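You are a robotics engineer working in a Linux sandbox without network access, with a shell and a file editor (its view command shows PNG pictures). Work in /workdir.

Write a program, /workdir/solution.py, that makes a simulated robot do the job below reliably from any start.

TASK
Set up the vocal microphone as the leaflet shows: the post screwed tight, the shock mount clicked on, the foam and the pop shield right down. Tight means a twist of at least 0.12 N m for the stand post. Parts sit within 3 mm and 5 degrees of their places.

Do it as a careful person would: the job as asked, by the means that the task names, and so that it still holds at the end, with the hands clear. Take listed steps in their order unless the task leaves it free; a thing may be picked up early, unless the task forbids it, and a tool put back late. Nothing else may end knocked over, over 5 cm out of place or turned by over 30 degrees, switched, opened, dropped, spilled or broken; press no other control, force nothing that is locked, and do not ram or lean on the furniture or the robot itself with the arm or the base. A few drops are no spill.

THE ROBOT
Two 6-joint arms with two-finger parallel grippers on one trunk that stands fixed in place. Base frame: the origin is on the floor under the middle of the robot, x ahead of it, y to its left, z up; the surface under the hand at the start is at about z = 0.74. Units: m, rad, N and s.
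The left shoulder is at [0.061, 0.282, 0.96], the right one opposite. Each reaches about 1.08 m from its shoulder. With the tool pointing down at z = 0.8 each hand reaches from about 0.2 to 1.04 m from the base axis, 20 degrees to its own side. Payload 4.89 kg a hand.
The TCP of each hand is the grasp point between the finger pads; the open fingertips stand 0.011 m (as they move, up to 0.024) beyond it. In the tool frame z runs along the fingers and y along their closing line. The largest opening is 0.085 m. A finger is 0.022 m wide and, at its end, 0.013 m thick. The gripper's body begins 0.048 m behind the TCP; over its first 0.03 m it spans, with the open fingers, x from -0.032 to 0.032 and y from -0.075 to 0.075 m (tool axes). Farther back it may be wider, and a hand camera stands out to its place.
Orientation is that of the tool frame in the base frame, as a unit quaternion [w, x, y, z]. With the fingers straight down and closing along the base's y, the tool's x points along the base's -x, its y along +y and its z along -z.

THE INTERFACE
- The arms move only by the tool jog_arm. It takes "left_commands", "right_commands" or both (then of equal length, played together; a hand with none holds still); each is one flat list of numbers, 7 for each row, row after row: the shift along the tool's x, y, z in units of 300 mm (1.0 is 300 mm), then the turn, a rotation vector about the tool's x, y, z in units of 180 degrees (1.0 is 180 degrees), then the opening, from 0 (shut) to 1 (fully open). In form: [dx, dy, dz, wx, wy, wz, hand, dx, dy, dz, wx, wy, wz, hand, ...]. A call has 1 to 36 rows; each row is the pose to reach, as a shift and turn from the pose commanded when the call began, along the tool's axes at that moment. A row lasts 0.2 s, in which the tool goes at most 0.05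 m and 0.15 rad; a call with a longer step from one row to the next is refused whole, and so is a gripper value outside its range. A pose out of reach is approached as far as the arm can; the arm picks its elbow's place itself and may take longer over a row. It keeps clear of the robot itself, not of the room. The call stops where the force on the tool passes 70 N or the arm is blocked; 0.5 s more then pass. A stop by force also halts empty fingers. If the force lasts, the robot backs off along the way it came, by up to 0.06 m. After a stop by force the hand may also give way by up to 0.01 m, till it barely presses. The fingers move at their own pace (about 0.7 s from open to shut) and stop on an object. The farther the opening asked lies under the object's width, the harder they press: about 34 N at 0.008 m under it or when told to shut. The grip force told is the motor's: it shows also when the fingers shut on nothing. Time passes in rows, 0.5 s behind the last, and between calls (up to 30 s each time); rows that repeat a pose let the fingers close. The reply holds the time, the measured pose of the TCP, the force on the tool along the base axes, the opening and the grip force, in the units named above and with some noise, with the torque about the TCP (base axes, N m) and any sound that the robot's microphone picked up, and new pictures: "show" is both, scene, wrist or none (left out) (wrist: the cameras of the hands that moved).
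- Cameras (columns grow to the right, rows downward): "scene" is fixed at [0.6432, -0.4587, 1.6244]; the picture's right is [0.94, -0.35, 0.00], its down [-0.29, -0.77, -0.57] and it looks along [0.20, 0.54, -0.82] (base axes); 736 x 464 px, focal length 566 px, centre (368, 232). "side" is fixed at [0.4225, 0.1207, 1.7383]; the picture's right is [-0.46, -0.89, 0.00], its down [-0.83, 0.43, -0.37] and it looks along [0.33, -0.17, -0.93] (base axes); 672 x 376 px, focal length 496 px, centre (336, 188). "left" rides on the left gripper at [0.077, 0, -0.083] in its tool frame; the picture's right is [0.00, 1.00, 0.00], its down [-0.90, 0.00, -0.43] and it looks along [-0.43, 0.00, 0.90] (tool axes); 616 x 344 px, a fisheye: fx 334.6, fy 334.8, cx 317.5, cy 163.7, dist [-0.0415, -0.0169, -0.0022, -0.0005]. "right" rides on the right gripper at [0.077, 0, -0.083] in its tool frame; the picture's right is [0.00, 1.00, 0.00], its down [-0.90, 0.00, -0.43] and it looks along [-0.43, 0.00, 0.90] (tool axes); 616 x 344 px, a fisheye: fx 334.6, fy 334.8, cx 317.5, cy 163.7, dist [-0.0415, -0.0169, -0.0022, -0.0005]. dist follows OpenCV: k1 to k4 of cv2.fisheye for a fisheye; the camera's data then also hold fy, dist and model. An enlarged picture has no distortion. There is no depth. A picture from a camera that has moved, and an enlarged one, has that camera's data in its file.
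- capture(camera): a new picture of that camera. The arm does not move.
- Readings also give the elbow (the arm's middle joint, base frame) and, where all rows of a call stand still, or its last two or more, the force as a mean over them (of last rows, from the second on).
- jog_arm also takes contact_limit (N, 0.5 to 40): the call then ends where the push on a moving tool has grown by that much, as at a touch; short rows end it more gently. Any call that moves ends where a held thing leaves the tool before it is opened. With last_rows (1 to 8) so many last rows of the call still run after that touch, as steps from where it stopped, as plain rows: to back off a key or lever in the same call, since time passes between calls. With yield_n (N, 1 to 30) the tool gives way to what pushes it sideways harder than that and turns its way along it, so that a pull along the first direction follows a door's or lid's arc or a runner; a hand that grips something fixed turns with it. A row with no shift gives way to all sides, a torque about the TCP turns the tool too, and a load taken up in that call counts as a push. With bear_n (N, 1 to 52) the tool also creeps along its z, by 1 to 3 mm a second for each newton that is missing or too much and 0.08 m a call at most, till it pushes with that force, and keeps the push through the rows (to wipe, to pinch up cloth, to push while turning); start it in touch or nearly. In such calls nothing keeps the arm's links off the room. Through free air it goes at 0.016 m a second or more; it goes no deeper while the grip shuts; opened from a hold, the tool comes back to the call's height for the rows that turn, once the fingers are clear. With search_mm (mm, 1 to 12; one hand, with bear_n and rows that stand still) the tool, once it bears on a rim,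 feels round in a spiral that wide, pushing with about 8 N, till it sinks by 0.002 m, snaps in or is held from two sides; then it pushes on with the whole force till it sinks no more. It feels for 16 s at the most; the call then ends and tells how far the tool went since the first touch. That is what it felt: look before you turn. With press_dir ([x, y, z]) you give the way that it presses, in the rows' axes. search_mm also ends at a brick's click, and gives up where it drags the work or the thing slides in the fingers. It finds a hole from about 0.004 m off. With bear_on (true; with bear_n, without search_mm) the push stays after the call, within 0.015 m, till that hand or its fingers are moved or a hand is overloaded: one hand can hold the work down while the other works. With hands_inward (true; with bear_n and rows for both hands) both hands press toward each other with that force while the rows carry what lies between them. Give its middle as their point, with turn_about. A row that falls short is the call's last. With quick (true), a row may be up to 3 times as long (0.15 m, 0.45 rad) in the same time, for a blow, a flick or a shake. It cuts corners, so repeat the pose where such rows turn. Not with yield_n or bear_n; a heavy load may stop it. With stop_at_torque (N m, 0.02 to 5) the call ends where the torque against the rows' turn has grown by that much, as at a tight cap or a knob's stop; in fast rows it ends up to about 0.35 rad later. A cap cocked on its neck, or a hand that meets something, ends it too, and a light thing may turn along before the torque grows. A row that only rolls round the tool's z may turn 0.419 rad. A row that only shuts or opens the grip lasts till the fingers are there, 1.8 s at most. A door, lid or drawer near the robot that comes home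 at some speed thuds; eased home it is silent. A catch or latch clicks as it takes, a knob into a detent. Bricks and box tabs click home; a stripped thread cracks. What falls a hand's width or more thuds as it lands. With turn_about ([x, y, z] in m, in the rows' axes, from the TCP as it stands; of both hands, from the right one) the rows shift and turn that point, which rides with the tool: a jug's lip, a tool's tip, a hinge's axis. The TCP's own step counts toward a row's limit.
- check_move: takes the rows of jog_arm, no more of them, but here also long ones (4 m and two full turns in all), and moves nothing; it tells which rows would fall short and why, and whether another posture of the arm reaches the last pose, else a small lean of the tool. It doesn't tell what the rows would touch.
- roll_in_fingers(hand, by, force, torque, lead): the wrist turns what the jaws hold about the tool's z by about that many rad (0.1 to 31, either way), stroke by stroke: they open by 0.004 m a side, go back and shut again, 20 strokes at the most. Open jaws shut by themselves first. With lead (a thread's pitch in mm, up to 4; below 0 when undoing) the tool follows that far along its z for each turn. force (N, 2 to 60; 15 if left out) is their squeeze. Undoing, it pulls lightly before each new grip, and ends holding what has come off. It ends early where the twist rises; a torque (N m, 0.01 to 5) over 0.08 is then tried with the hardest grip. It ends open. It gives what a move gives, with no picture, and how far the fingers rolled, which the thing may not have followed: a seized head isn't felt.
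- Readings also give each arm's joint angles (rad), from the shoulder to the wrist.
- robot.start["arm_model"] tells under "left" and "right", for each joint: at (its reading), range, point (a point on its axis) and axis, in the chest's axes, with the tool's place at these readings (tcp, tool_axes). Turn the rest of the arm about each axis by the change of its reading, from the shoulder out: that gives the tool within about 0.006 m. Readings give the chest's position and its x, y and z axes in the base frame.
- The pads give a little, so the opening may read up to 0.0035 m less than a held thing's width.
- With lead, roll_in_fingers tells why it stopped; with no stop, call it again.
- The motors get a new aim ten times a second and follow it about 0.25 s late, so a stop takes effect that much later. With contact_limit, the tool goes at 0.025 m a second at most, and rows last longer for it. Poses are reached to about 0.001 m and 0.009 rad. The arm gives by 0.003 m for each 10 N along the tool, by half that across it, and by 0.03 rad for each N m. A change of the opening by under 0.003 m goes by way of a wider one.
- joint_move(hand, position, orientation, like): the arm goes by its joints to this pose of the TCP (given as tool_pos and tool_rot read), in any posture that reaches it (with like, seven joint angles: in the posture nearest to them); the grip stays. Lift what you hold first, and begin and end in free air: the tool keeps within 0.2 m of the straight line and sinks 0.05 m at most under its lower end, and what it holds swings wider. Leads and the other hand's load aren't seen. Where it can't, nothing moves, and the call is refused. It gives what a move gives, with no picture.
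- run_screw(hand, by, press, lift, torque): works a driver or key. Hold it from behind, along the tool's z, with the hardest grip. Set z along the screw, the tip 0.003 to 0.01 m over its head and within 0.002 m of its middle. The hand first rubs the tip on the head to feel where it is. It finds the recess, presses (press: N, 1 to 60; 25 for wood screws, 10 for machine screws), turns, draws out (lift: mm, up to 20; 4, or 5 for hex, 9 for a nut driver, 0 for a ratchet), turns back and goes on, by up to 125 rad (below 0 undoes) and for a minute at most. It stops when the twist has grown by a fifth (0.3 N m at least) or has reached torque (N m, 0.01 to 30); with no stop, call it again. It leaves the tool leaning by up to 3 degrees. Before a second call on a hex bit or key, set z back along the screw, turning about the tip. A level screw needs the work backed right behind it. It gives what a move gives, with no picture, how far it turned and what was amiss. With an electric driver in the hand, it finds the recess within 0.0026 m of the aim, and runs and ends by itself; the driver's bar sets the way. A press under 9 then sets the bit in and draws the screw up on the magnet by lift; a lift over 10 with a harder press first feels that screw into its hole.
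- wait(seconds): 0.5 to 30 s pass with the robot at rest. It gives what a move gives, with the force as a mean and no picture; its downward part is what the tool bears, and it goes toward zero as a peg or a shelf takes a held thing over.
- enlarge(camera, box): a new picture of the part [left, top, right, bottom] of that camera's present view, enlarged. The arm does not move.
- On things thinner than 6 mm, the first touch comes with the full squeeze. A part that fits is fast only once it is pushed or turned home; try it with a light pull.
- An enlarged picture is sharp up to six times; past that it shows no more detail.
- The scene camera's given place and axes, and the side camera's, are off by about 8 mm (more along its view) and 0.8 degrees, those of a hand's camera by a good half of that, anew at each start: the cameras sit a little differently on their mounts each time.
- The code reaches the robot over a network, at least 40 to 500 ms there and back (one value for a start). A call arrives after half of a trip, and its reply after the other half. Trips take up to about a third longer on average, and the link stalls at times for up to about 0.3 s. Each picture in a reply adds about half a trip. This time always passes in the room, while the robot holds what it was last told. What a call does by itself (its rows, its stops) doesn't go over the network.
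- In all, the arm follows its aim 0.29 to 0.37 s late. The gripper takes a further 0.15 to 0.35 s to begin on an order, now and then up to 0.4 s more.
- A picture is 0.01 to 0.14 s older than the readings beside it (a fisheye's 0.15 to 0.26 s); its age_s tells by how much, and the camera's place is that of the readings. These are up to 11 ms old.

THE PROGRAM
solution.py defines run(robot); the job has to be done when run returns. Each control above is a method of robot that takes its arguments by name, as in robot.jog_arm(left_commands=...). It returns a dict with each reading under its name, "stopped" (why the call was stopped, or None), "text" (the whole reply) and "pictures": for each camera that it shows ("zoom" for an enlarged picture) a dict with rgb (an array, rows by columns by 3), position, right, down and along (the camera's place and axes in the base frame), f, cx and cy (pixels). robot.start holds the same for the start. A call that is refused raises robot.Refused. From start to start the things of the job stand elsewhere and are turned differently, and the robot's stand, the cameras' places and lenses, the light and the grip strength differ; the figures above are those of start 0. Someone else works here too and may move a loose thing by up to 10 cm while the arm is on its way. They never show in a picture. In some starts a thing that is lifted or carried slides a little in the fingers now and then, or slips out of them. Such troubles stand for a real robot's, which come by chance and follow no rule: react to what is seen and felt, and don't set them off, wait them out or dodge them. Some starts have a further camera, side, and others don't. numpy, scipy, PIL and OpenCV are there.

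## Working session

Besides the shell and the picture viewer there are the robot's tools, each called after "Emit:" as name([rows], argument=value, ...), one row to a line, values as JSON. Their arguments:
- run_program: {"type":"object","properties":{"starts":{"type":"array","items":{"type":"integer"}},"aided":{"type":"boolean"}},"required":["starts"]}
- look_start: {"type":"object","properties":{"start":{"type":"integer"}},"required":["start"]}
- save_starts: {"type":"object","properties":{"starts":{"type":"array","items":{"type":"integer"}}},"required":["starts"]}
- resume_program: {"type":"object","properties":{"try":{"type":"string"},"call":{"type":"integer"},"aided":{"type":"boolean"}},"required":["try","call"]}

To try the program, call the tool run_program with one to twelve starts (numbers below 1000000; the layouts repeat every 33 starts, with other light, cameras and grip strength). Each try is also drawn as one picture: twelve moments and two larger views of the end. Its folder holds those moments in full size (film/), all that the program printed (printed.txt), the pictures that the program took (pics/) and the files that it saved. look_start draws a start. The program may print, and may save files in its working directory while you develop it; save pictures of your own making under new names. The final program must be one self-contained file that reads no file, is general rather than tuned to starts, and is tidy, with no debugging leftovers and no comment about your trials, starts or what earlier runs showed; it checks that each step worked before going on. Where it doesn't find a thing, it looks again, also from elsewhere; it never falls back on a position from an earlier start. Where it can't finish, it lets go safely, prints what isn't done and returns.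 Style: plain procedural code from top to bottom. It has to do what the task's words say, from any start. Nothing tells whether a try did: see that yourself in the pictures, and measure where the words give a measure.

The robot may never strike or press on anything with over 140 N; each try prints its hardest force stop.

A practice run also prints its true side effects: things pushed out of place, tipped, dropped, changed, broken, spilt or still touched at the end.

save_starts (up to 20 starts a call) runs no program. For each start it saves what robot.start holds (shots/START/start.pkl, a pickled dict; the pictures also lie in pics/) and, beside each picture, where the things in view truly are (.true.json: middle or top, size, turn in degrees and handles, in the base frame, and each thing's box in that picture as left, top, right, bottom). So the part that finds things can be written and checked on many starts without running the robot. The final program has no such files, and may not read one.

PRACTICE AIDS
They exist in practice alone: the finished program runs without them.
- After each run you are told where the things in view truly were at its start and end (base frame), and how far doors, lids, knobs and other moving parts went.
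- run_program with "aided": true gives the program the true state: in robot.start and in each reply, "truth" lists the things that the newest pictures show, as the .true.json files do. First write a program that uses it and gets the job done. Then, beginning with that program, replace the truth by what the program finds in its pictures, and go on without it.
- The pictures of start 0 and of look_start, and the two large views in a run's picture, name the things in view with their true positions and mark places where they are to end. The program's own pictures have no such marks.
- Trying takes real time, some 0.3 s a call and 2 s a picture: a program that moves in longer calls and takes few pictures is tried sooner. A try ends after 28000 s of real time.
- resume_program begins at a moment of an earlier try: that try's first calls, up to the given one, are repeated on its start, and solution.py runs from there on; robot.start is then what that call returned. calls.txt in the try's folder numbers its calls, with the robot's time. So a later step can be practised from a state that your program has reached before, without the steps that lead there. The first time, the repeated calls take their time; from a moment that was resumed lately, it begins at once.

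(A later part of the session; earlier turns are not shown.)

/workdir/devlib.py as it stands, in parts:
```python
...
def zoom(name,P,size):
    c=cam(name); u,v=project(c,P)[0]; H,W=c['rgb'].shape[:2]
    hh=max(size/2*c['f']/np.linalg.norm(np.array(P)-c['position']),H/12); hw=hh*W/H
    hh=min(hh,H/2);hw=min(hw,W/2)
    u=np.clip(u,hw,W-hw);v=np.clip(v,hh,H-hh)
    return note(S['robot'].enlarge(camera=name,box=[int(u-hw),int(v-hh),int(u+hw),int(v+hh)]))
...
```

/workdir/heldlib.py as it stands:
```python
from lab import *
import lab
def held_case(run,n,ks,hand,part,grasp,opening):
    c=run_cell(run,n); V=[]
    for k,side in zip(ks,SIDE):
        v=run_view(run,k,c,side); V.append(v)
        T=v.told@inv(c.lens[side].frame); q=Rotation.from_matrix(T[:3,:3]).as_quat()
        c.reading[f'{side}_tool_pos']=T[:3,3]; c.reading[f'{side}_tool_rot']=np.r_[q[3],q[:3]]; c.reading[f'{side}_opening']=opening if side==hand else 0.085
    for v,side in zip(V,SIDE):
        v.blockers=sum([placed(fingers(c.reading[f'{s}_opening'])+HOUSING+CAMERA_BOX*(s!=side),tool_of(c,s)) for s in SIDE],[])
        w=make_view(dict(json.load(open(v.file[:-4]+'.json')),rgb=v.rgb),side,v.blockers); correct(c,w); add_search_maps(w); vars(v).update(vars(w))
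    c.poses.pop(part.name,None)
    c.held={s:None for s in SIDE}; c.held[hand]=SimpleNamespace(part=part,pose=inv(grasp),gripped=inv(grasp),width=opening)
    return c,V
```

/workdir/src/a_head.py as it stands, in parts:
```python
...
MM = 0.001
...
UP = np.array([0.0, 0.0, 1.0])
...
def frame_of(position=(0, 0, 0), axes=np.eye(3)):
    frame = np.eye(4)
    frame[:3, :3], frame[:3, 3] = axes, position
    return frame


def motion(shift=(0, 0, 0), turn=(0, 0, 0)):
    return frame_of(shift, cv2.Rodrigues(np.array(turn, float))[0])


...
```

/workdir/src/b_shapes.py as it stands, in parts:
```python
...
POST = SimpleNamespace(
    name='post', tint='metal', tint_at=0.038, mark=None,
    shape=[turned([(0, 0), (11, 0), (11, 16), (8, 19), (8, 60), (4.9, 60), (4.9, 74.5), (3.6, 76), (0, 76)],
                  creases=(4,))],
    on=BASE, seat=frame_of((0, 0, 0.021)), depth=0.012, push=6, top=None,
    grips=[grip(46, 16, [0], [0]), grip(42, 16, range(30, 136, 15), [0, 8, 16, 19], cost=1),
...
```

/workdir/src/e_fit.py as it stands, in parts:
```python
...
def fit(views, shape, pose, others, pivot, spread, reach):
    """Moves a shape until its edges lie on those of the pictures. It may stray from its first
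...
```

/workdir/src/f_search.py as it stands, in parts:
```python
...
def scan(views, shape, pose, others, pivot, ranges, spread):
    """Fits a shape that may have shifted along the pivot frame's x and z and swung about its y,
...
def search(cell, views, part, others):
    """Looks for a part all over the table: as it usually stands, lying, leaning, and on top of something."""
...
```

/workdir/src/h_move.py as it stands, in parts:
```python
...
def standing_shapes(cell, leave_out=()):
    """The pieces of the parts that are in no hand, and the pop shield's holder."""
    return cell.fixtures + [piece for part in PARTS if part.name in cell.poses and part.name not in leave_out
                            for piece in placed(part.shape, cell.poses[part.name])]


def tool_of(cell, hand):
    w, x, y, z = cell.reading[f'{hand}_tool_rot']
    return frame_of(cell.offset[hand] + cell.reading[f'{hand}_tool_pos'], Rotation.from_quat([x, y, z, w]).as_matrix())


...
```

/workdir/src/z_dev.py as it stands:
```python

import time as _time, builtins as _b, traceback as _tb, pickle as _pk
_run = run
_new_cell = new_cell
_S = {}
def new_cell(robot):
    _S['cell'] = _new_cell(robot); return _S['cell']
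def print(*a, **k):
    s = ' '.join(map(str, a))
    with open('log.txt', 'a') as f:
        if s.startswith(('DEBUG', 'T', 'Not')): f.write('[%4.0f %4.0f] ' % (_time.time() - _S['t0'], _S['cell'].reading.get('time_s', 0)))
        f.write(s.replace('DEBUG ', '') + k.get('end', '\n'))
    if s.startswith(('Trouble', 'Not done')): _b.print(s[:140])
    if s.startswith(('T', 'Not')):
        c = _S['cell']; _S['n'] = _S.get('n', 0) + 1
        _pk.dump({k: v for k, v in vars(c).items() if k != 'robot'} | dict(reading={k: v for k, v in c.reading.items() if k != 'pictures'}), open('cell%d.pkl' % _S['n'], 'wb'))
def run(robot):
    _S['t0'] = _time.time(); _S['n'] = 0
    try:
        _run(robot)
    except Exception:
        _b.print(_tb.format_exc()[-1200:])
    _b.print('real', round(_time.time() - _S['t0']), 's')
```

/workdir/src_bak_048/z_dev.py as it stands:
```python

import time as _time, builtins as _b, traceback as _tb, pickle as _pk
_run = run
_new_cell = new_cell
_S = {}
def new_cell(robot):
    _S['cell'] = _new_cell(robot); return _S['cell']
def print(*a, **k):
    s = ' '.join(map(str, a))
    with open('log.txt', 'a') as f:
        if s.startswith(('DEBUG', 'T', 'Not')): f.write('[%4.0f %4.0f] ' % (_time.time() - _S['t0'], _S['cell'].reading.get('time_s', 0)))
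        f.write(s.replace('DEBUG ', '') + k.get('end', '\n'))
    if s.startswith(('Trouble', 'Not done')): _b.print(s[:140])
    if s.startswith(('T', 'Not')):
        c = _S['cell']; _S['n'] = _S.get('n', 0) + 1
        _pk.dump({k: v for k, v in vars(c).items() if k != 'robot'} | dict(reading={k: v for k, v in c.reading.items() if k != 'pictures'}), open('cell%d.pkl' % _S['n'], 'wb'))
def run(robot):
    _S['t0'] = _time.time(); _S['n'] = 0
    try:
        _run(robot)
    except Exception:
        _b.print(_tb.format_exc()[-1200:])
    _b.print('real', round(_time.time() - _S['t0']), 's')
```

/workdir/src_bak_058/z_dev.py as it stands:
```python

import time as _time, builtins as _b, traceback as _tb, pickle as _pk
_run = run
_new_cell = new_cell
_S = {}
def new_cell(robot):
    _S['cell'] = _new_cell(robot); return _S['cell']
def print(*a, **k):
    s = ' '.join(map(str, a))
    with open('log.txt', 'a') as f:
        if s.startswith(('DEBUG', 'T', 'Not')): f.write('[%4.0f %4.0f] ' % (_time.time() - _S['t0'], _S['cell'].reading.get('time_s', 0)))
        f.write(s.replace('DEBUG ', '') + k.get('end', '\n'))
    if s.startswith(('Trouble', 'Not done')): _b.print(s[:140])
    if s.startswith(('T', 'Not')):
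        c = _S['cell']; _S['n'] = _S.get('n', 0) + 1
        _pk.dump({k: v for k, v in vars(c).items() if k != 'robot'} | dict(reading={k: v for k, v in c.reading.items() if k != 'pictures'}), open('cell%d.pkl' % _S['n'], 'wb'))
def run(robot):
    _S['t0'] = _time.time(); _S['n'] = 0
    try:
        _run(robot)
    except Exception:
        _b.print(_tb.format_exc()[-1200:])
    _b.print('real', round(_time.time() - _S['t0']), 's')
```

View /workdir/v/a.png

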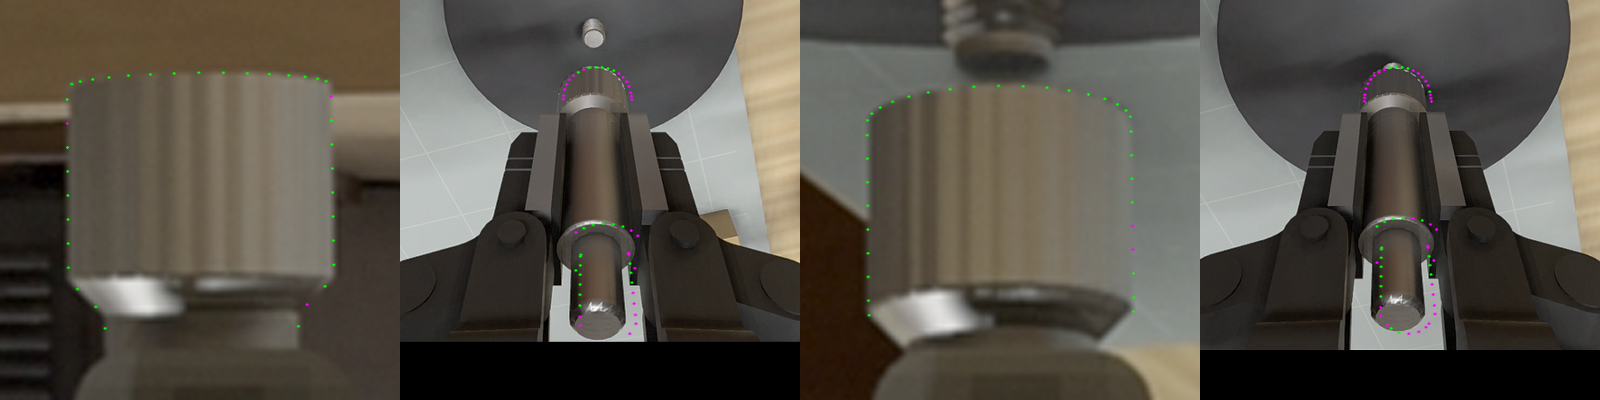

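```bash
cd /workdir && cat > t11.py <<'EOF'
from heldlib import *
import re,os
from multiprocessing import Pool
def job(d):
    run=d.split('/')[-1]; L=open(d+'/log.txt').read()
    m=re.search(r'grasp post (\w+) cost \S+ pitch 0 \[.*46\.\]',L)
    if not m or not os.path.exists(d+'/cell1.pkl'): return ''
    hand=m[1]; fs=[int(f.split('/')[-1][:3]) for f in sorted(glob.glob(d+'/pics/*zoom.png'))]; out=[]
    for ks in (fs[13:15],fs[15:17]):
        if ks[1]!=ks[0]+1: continue
        c,V=held_case(run,1,ks,hand,POST,motion(UP*0.046,(0,np.pi,0)),0.0158)
        held,tool=c.held[hand],tool_of(c,hand); others=standing_shapes(c); spread=[3 * MM, 0.7 * MM, 4 * MM, 0.012, 0.06, 0.015]
        ranges = [(-0.018, 0.018), (-0.012, 0.012), (-0.35, 0.35)]
        F=[scan(V,POST.shape,tool@frame_of((0,0,sag))@held.pose,others,tool,ranges,spread) for sag in (0,0.016,0.034)]
        mv=lambda f:(inv(tool)@f[0]-held.pose)[:3,3]/MM
        b=max(F,key=lambda f:f[1]-0.004*norm(mv(f)))
        G=[fit(V,POST.shape,tool@frame_of((0,y,0))@inv(tool)@b[0],others,tool,spread,2*MM) for y in (-1.5*MM,1.5*MM)]
        g=max(G,key=share_of)
        out.append(' '.join('%.2f@%.0f'%(f[1],mv(f)[2]) for f in F)+' y %.2f@%.1f->%.2f@%.1f'%(b[1],mv(b)[1],g[1],mv(g)[1]))
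    return run[:3]+run[9:].rjust(7)+'  '+'  |  '.join(out)
with Pool(2) as P:
    for r in P.map(job,sorted(glob.glob('/workdir/runs/057*')+glob.glob('/workdir/runs/06[234]*')),1):
        if r: print(r)
EOF
time python t11.py
```

```text
057 330005  0.53@1 0.26@19 0.37@35 y 0.53@0.5->0.88@1.8  |  0.78@1 0.34@3 0.37@38 y 0.78@0.8->0.94@1.9
057 660003  0.54@-0 0.38@21 0.45@34 y 0.54@0.1->0.86@1.7  |  0.65@-1 0.42@17 0.53@27 y 0.65@0.1->0.90@1.7
057 660005  
057 660008  0.89@-1 0.52@11 0.40@22 y 0.89@0.6->0.84@1.5  |  0.96@-1 0.50@5 0.55@35 y 0.96@0.8->0.93@1.4
057 660014  0.87@-0 0.53@6 0.35@31 y 0.87@-0.6->0.92@-1.3  |  0.93@0 0.50@5 0.49@36 y 0.93@-0.6->0.91@-1.3
057 660022  0.38@10 0.74@26 0.70@26 y 0.74@1.5->0.77@2.3  |  0.35@-2 0.64@26 0.54@31 y 0.64@1.3->0.71@2.2
062 203756  0.43@-2 0.85@35 0.86@35 y 0.86@0.8->0.83@0.9
062 208734  0.45@6 0.87@27 0.87@27 y 0.87@-1.4->0.90@-1.6  |  0.45@10 0.87@27 0.89@27 y 0.89@-1.4->0.90@-1.7
062 372614  0.74@0 0.42@5 0.43@37 y 0.74@0.7->0.89@1.7
062 473229  0.64@0 0.54@2 0.43@36 y 0.64@-0.5->0.79@-1.5  |  0.79@0 0.56@4 0.55@32 y 0.79@-0.6->0.89@-1.5
062 846534  0.72@-1 0.42@21 0.47@35 y 0.72@-0.5->0.76@-1.5
062 921521  0.87@0 0.39@14 0.35@20 y 0.87@0.0->0.61@-1.3  |  0.89@0 0.48@14 0.47@28 y 0.89@-0.1->0.59@-1.3
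063 203756  0.91@3 0.90@3 0.55@35 y 0.91@0.2->0.58@1.2
063 274938  0.85@0 0.62@3 0.45@47 y 0.85@-0.1->0.58@-1.3  |  0.90@0 0.67@3 0.52@43 y 0.90@-0.0->0.71@1.4
063  45208  0.61@1 0.33@15 0.49@18 y 0.61@-0.2->0.79@-1.4
063 473934  0.76@0 0.51@11 0.32@34 y 0.76@0.7->0.79@1.7  |  0.83@0 0.42@12 0.39@26 y 0.83@0.5->0.91@1.7
063 647222  0.41@-1 0.53@29 0.74@45 y 0.74@-1.2->0.80@-1.5  |  0.42@0 0.47@25 0.80@44 y 0.80@-1.0->0.84@-1.3
063 844944  0.54@-0 0.28@15 0.27@33 y 0.54@0.2->0.90@2.1  |  0.60@-1 0.34@13 0.42@34 y 0.60@0.1->0.89@2.1
064 111690  0.89@-0 0.50@3 0.49@35 y 0.89@-0.6->0.80@-1.5
064 225853  
064 299717  0.86@-0 0.44@17 0.48@37 y 0.86@0.6->0.85@1.3
064 441385  0.58@-0 0.42@8 0.37@34 y 0.58@-0.1->0.85@-1.7  |  0.53@-0 0.43@10 0.47@40 y 0.53@-0.1->0.82@-1.7
064 494789  0.49@6 0.82@22 0.83@22 y 0.83@0.1->0.84@-0.0  |  0.50@5 0.86@22 0.87@22 y 0.87@0.0->0.87@0.0
064 916187  0.87@0 0.53@9 0.42@22 y 0.87@-0.1->0.58@-1.0  |  0.93@0 0.71@2 0.43@34 y 0.93@-0.2->0.66@-1.0
real	0m45.530s
user	1m21.581s
sys	0m1.666s
```

```bash
cd /workdir && ls && wc -l src/*.py && cat src/j_grasp.py
```

```text
__pycache__
build.py
cal7.npy
cell1.pkl
cell33.pkl
cell35.pkl
devlib.py
ed.py
ends.py
expo.py
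faults.py
final_045.py
final_048.py
final_058.py
fit0.py
grid.py
grid1.pkl
grid17.pkl
heldlib.py
kin.py
lab.py
lst.py
mc.py
mc2.py
mc3.py
mc_foam.pkl
mc_mic.pkl
mc_mount.pkl
mc_post.pkl
mc_shield.pkl
mclib.py
mk_nudge.py
mk_test.py
mont.py
off.py
pics
pics.py
rect.py
rep.py
runs
shots
solution.py
src
src_bak_031
src_bak_038
src_bak_039
src_bak_042
src_bak_044
src_bak_045
src_bak_048
src_bak_058
start0
t.py
t10.py
t11.py
t2.py
t3.py
t4.py
t5.py
t6.py
t7.py
t8.py
t9.py
t_leaf.py
t_leaf2.py
t_park.py
t_park2.py
t_sh.py
test_shield.py
trace.py
trial1.py
trial2.py
trial3.py
v
  101 src/a_head.py
  178 src/b_shapes.py
   75 src/c_arm.py
  179 src/d_see.py
   64 src/e_fit.py
  169 src/f_search.py
   75 src/g_clutter.py
  182 src/h_move.py
  159 src/i_look.py
  271 src/j_grasp.py
  264 src/k_mate.py
  119 src/m_run.py
   23 src/z_dev.py
 1859 total

# ---------------------------------------------------------------- picking a part up

RELEASE_ROOM, APPROACH, HOVER, LEAST_GAP = 0.011, 0.07, 0.045, 2 * MM


def pick_openings(width):
    """The wide and the narrow opening with which to reach for a part."""
    return width + min(0.02, 1.5 * width), width + 8 * MM


def spins_of(part):
    """Turns about its axis that leave a part as it is."""
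    return [spun(angle * DEGREE) for angle in range(0, 360, 180 if part is SHIELD else 15)]


def cheapest(cell, around, hand, choices, shape, least_gap=LEAST_GAP):
    """Of several series of tool poses, the least cramped one's cost and number."""
    ranked = []
    for number, tools in enumerate(choices):
        joints = [joints_for(hand, tool) for tool in tools]
        margin = min(map(joint_margin, joints))
        if margin > 0.03:
            yaw, roll = joints[0][4:]
            ranked.append((2 * np.exp(-margin / 0.15) + 0.1 * abs(roll) + 0.3 * abs(yaw - np.pi / 2), number))
    best = (np.inf, None)
    for cost, number in sorted(ranked):
        if cost > best[0]:
            break
        gaps = np.ones(2)
        for tool in choices[number]:
            gaps = np.minimum(gaps, clearance(cell, around, hand, tool, shape))
            if gaps.min() < least_gap:
                break
        else:
            best = min(best, (cost + np.exp(-gaps / [0.012, 0.004]) @ [6, 2], number))
    return best


def best_placing(cell, around, hand, places, rise, grasp, width):
    """Of several poses for a part held by this grasp, the cost of the best one and that pose."""
    choices = [(tool, raised(tool, rise), backed(tool, APPROACH)) for tool in np.array(places) @ grasp]
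    cost, number = cheapest(cell, around, hand, choices, bare_hand(width + RELEASE_ROOM))
    return cost, None if number is None else places[number]


def touches(shape, grasp, width):
    return distance_to(shape, to_world(grasp, surface_points(bare_hand(width + 2 * MM), 4 * MM))).min() < 0


def around_seat(cell, part):
    return surroundings(cell, leave_out=[part.name] + [part.on.name] * (part.on is not BASE))


def best_seating(cell, around, hand, part, grasp, width):
    if part.on is not BASE and touches(placed(part.on.shape, inv(part.seat)), grasp, width):
        return np.inf, None
    places = [seat_of(cell, part) @ spin for spin in spins_of(part)]
    return best_placing(cell, around, hand, places, part.depth + HOVER, grasp, width)


def grasps_for(part):
    """Tool poses in a part's frame, with their costs and widths."""
    grasps = []
    for way in part.grips:
        for pitch, stand_off in product(np.union1d(way.pitches, -way.pitches), way.stand_offs):
            tool = backed(spun(way.facing) @ motion(UP * way.height, (0, np.pi + pitch, 0)), stand_off)
            if not touches(part.shape, tool, way.width):
                shallowness = (110 * (stand_off - way.stand_offs[0])) ** 2
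                grasps.append((way.cost + abs(pitch) + shallowness, tool, way.width))
    return grasps


def choose_grasp(cell, part, least_gap=LEAST_GAP):
    """The hand, the spin, the grasp, its width and the opening that suit both the picking and the placing best.
    A grasp from which the part has to be handed over comes late, one that may graze a neighbour last."""
    pose, spins, best = cell.poses[part.name], spins_of(part), (np.inf, None)
    here, there = surroundings(cell, leave_out=[part.name]), around_seat(cell, part)
    options = [(cost + 5 * narrow + cell.doubt * cell.rng.random(), hand, grasp, width, opening)
               for cost, grasp, width in grasps_for(part) for hand in SIDE
               for narrow, opening in enumerate(pick_openings(width))]
    for cost, hand, grasp, width, opening in sorted(options, key=lambda option: option[0]):
        if cost > best[0]:
            break
        choices = [(tool, backed(tool, APPROACH / 2), backed(tool, APPROACH), raised(tool, 0.06))
                   for tool in (pose @ spin @ grasp for spin in spins)]
        picking, number = cheapest(cell, here, hand, choices, bare_hand(opening) + fingers(width), least_gap)
        if cost + picking < best[0]:
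            total = cost + picking + min(best_seating(cell, there, hand, part, grasp, width)[0], 15)
            best = min(best, (total, (hand, spins[number], grasp, width, opening)), key=lambda entry: entry[0])
    if best[1] is None and least_gap > 0:
        return choose_grasp(cell, part, -2.5 * MM)
    if best[1] is None:
        raise Trouble(f'no hand can get at the {part.name}')
    print('DEBUG grasp', part.name, best[1][0], 'cost', round(best[0], 2), 'pitch', round(180 - tilt_of(best[1][2]) / DEGREE), (best[1][2][:3, 3] / MM).round(), round(best[1][4] / MM))
    return best[1]


def examine(cell, part):
    """Looks closely, from three sides, at a part that does not stand upright, and refines its pose."""
    corners = corners_of(placed(part.shape, cell.poses[part.name]))
    middle, radius = (corners.min(0) + corners.max(0)) / 2, norm(np.ptp(corners, axis=0)) / 2 + 0.02
    hand, views = 'left' if middle[1] > 0 else 'right', []
    park(cell, OTHER[hand])
    for across in level_directions(6)[:3]:
        watch(cell, hand, middle, max(radius, 0.1), across, rises=(0.8, 1.0, 1.2))
        views.append(look(cell, hand, middle, radius))
    pose, share, _ = settle(cell, views, part, cell.poses[part.name], standing_shapes(cell, [part.name]), 5 * MM)
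    print('DEBUG examined', part.name, pose[:3, 3].round(4), round(tilt_of(pose) / DEGREE), round(share, 2), _)
    if share < 0.5:
        cell.false_leads += 1
        raise Trouble(f'the {part.name} is not where it seemed to be')
    cell.poses[part.name] = pose


def check_loose(cell, hand, part, target):
    """Looks at a loose part from just before it, and refines its pose."""
    pose = cell.poses[part.name]
    lean = 1e-5 if tilt_of(pose) < 1e-3 else 0.02
    pose, share, _ = fit([look(cell, hand, target, 0.09)], part.shape, pose, standing_shapes(cell, [part.name]),
                         frame_of(target), [4 * MM, 4 * MM, lean / 40, lean, lean, 4 * lean], 5 * MM)
    print('DEBUG close', part.name, ((pose - cell.poses[part.name])[:3, 3] / MM).round(1), round(share, 2), _)
    if share < 0.35:
        raise Trouble(f'the {part.name} is no longer where it was')
    cell.poses[part.name] = pose


def grip_part(cell, hand, part, pose, grasp, width, origin):
    """Reaches for a part that has this pose, and closes the fingers on it."""
    approach(cell, hand, pose @ grasp)
    set_opening(cell, hand, 0)
    if not -min(5 * MM, width / 2) < cell.reading[f'{hand}_opening'] - width < 2.5 * MM:
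        raise Trouble(f'the fingers did not close well on the {part.name}')
    cell.held[hand] = SimpleNamespace(part=part, pose=inv(grasp), gripped=inv(grasp), width=width, origin=origin)


def pick_up(cell, part):
    if tilt_of(cell.poses[part.name]) > 8 * DEGREE:
        examine(cell, part)
    if part is not SHIELD:
        pose = cell.poses[part.name]
        cell.poses[part.name] = along_axis(pose[:3, 3], pose[:3, 2])
    hand, spin, grasp, width, opening = choose_grasp(cell, part)
    goal = cell.poses[part.name] @ spin @ grasp
    park(cell, OTHER[hand])
    set_opening(cell, hand, opening)
    travel(cell, hand, backed(goal, APPROACH))
    check_loose(cell, hand, part, backed(goal, -0.02)[:3, 3])
    pose = cell.poses[part.name] @ spin
    grip_part(cell, hand, part, pose, grasp, width, pose)
    del cell.poses[part.name]
    slide(cell, hand, raised(pose @ grasp, 0.06), step=0.015)
    return hand


def measure_held(cell, hand, views):
    """Refines the pose of a part in the fingers, in which it may have slid and swung."""
    held, tool = cell.held[hand], tool_of(cell, hand)
    shape, others, spread = held.part.shape, standing_shapes(cell), [3 * MM, 0.7 * MM, 4 * MM, 0.012, 0.06, 0.015]
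    down = unit(-tool[2, :3] * [1, 0, 1])
    starts = [held.pose] + [frame_of(down * sag) @ held.gripped for sag in (0.016, 0.034)]
    ranges = [(-0.018, 0.018), (-0.012, 0.012), (-0.35, 0.35)]
    fits = [max((scan(views, shape, tool @ start, others, tool, ranges, spread) for start in starts), key=share_of)]
    # Held by its narrow ring, the shield can also hang a little toward either finger.
    for lean in (-0.015, 0.015) if held.part is SHIELD else ():
        start = tool @ motion(turn=(lean, 0, 0)) @ inv(tool) @ fits[0][0]
        fits.append(fit(views, shape, start, others, tool, spread, 3 * MM))
    pose, share, _ = max(fits, key=share_of)
    print('held', ((pose - tool @ held.pose)[:3, 3] / MM).round(1), round(share, 2), _, end=' ')  # dbg
    if share < 0.4:
        raise Trouble(f'the {held.part.name} is not seen well in the fingers')
    held.pose = inv(tool) @ pose


def let_go(cell, hand):
    """Opens the fingers, at first so little that they still steady the part, and draws the hand back."""
    held, tool = cell.held[hand], tool_of(cell, hand)
    width = held.width if held else cell.reading[f'{hand}_opening']
    if held:
        cell.poses[held.part.name], cell.held[hand] = tool @ held.pose, None
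        set_opening(cell, hand, width + 3 * MM)
    set_opening(cell, hand, width + RELEASE_ROOM)
    slide(cell, hand, backed(tool, APPROACH), step=0.015)


def resting_places(cell, around, part):
    """Poses for a part on the freest spots of the board: upright, and lying with the top toward the robot."""
    piece = part.shape[0]
    spots = to_world(cell.board, lattice(*[np.linspace(-0.12, 0.12, 13)] * 2, [0]).reshape(-1, 3))
    spots = spots[np.argsort(-around.tree.query(spots + UP * 0.02)[0])[:8:2]]
    upright = [frame_of(spot) for spot in spots]
    lying = [along_axis(spot + UP * piece.half[0], way) @ frame_of(-piece.middle)
             for spot in spots for way in level_directions(8) if way[0] < 0.1]
    return [[pose @ spin for pose in poses for spin in spins_of(part)
             if around.tree.query(to_world(pose, corners_of([piece])))[0].min() > 0.012] for poses in (upright, lying)]


def set_down(cell, hand):
    """Sets what the hand holds down on a free spot of the board, or else where it was taken from."""
    held, around = cell.held[hand], surroundings(cell)
    place = held.origin
    for places in resting_places(cell, around, held.part)[::-1] if held.part is not SHIELD else []:
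        best = best_placing(cell, around, hand, places, 0.06, inv(held.pose), held.width)[1] if places else None
        place = place if best is None else best
    goal = place @ inv(held.pose)
    park(cell, OTHER[hand])
    travel(cell, hand, raised(goal, 0.06))
    slide(cell, hand, raised(goal, -5 * MM), step=3 * MM, contact_limit=3)
    let_go(cell, hand)


# ---------------------------------------------------------------- passing a part to the other hand

def meeting_pose(cell, around, tools, shapes):
    """The best pose in the air, over the board if that can be, for a part on which both hands have these
    tool poses and shapes; None if there is none."""
    ranked, middle = [], frame_of(-sum(tools.values())[:3, 3] / 2)
    spots = cell.rng.uniform((0.5, -0.05, 0.95), (cell.board[0, 3], 0.1, 1.2), (3000, 3))
    for spot, axes in zip(spots, Rotation.random(len(spots), cell.rng).as_matrix()):
        pose = frame_of(spot, axes) @ middle
        margin = min(joint_margin(joints_for(hand, backed(pose @ tools[hand], back)))
                     for hand in SIDE for back in (0, APPROACH))
        if margin > 0.1:
            spread = sum(SIDE[hand] * -(pose @ tools[hand])[1, 2] for hand in SIDE)
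            safety = 4 * min(spot[0] - cell.board[0, 3] + 0.08, 0) - spot[2]
            ranked.append((min(margin, 0.4) + 0.3 * spread + safety, pose))
    for _, pose in sorted(ranked, key=lambda entry: -entry[0])[:80]:
        balls = [arm_balls(arm_chain(hand, joints_for(hand, pose @ tools[hand]))[1]) for hand in SIDE]
        if cdist(*balls).min() > 0.2 and all(clearance(cell, around, hand, backed(pose @ tools[hand], back),
                                                       shapes[hand]).min() > 0.045
                                             for hand in SIDE for back in (0, APPROACH)):
            return pose
    return None


def choose_handover(cell, hand):
    """The other hand's spin, grasp and width with which it can take the held part and put it on,
    and the part's pose in the air for that. None if there is no such grasp."""
    held, taker = cell.held[hand], OTHER[hand]
    part, there, around = held.part, around_seat(cell, held.part), surroundings(cell)
    giving = [piece for back in (0, APPROACH / 2) for opening in (held.width, held.width + RELEASE_ROOM)
              for piece in placed(bare_hand(opening), backed(inv(held.pose), back))]
    options = [(cost + best_seating(cell, there, taker, part, grasp, width)[0], grasp, width)
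               for cost, grasp, width in grasps_for(part)]
    for cost, grasp, width in sorted(options, key=lambda option: option[0]):
        shape = bare_hand(pick_openings(width)[0]) + fingers(width)
        points = surface_points(shape, 6 * MM)
        gaps = [(min(distance_to(giving, to_world(backed(spin @ grasp, back), points)).min()
                     for back in (0, APPROACH / 2)), spin) for spin in spins_of(part) if cost < np.inf]
        for gap, spin in sorted(gaps, key=lambda entry: -entry[0])[:2]:
            tools, shapes = {hand: inv(held.pose), taker: spin @ grasp}, {hand: hand_shape(cell, hand), taker: shape}
            pose = meeting_pose(cell, around, tools, shapes) if gap > 5 * MM else None
            if pose is not None:
                print('DEBUG handover', taker, round(cost, 1), 'pitch', round(180 - tilt_of(grasp) / DEGREE), (grasp[:3, 3] / MM).round(), 'gap', round(gap / MM))
                return spin, grasp, width, pose
    return None


def hand_over(cell, hand, spin, grasp, width, pose):
    """Passes the held part to the other hand in the air."""
    held, taker = cell.held[hand], OTHER[hand]
    park(cell, taker)
    travel(cell, hand, pose @ inv(held.pose))
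    set_opening(cell, taker, pick_openings(width)[0])
    travel(cell, taker, backed(pose @ spin @ grasp, APPROACH))
    between = ((pose @ inv(held.pose) + pose @ spin @ grasp) / 2)[:3, 3]
    measure_held(cell, hand, [look(cell, side, between, 0.11) for side in SIDE])
    print('DEBUG measured')
    grip_part(cell, taker, held.part, tool_of(cell, hand) @ held.pose @ spin, grasp, width, held.origin @ spin)
    cell.held[hand] = None
    let_go(cell, hand)
```

```bash
cd /workdir && cat t11.py && cat ed.py && cat rep.py && cat build.py
```

```text
from heldlib import *
import re,os
from multiprocessing import Pool
def job(d):
    run=d.split('/')[-1]; L=open(d+'/log.txt').read()
    m=re.search(r'grasp post (\w+) cost \S+ pitch 0 \[.*46\.\]',L)
    if not m or not os.path.exists(d+'/cell1.pkl'): return ''
    hand=m[1]; fs=[int(f.split('/')[-1][:3]) for f in sorted(glob.glob(d+'/pics/*zoom.png'))]; out=[]
    for ks in (fs[13:15],fs[15:17]):
        if ks[1]!=ks[0]+1: continue
        c,V=held_case(run,1,ks,hand,POST,motion(UP*0.046,(0,np.pi,0)),0.0158)
        held,tool=c.held[hand],tool_of(c,hand); others=standing_shapes(c); spread=[3 * MM, 0.7 * MM, 4 * MM, 0.012, 0.06, 0.015]
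        ranges = [(-0.018, 0.018), (-0.012, 0.012), (-0.35, 0.35)]
        F=[scan(V,POST.shape,tool@frame_of((0,0,sag))@held.pose,others,tool,ranges,spread) for sag in (0,0.016,0.034)]
        mv=lambda f:(inv(tool)@f[0]-held.pose)[:3,3]/MM
        b=max(F,key=lambda f:f[1]-0.004*norm(mv(f)))
        G=[fit(V,POST.shape,tool@frame_of((0,y,0))@inv(tool)@b[0],others,tool,spread,2*MM) for y in (-1.5*MM,1.5*MM)]
        g=max(G,key=share_of)
        out.append(' '.join('%.2f@%.0f'%(f[1],mv(f)[2]) for f in F)+' y %.2f@%.1f->%.2f@%.1f'%(b[1],mv(b)[1],g[1],mv(g)[1]))
    return run[:3]+run[9:].rjust(7)+'  '+'  |  '.join(out)
with Pool(2) as P:
    for r in P.map(job,sorted(glob.glob('/workdir/runs/057*')+glob.glob('/workdir/runs/06[234]*')),1):
        if r: print(r)
def sub(f,a,b):
    f='/workdir/src/'+f+'.py'; s=open(f).read(); assert s.count(a)==1,(f,a,s.count(a)); open(f,'w').write(s.replace(a,b))
def between(f,a,b,new):
    f='/workdir/src/'+f+'.py'; s=open(f).read(); i=s.index(a); j=s.index(b,i) if b else len(s); open(f,'w').write(s[:i]+new+s[j:])
import sys,re,glob
for d in sorted(glob.glob(f'/workdir/runs/{sys.argv[1]}_*')):
    L=open(d+'/log.txt').read().splitlines(); print('==',d.split('/')[-1])
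    g=[re.sub(r'.*grasp (.*) (left|right) cost (\S+) pitch (\S+).*',lambda m:f'{m[1].split()[-1][:4]}:{m[2][0]}{m[4]}/{m[3]}',l) for l in L if ' grasp ' in l]
    print(' grasps',' '.join(g))
    print(' pushed',' '.join(re.sub(r'.*pushed (again )?\[(.*?)\].*',lambda m:('+' if m[1] else '')+m[2].split()[-1],l) for l in L if 'pushed' in l),
          '| twist',' '.join(l.split()[-1] for l in L if 'stroke' in l and l.split()[-1]!='0'), '| turn',' '.join(re.search(r'stroke (\S+)',l)[1] for l in L if 'stroke' in l and l.split()[-1]!='0'))
    print(' inspect',' '.join(re.sub(r'.*inspect (.*) \[(.*?)\] (\S+) (\S+)',lambda m:f'{m[1].split()[-1][:4]}:{m[2].split()[-1]}/{m[3]}/{m[4]}',l) for l in L if 'inspect' in l))
    for l in L:
        if 'Trouble' in l or 'Not done' in l: print(' ',l[-150:])
        m=re.search(r'held \[(.*?)\] (\S+)',l)
        if m and (max(abs(float(x)) for x in m[1].split())>3.5 or float(m[2])<0.6): print('  ',l[:11],l[l.index('held'):])
import glob,sys,re
src=''.join(open(f).read().strip()+'\n\n\n' for f in sorted(glob.glob('/workdir/src/[a-y]_*.py'))).rstrip()+'\n'
if 'final' in sys.argv:
    src=''.join(l for l in src.splitlines(True) if 'DEBUG' not in l and not l.rstrip().endswith('# dbg'))
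else:
    src+=open('/workdir/src/z_dev.py').read()
open('/workdir/solution.py','w').write(src)
compile(src,'solution.py','exec'); print(src.count('\n'),'lines')
```

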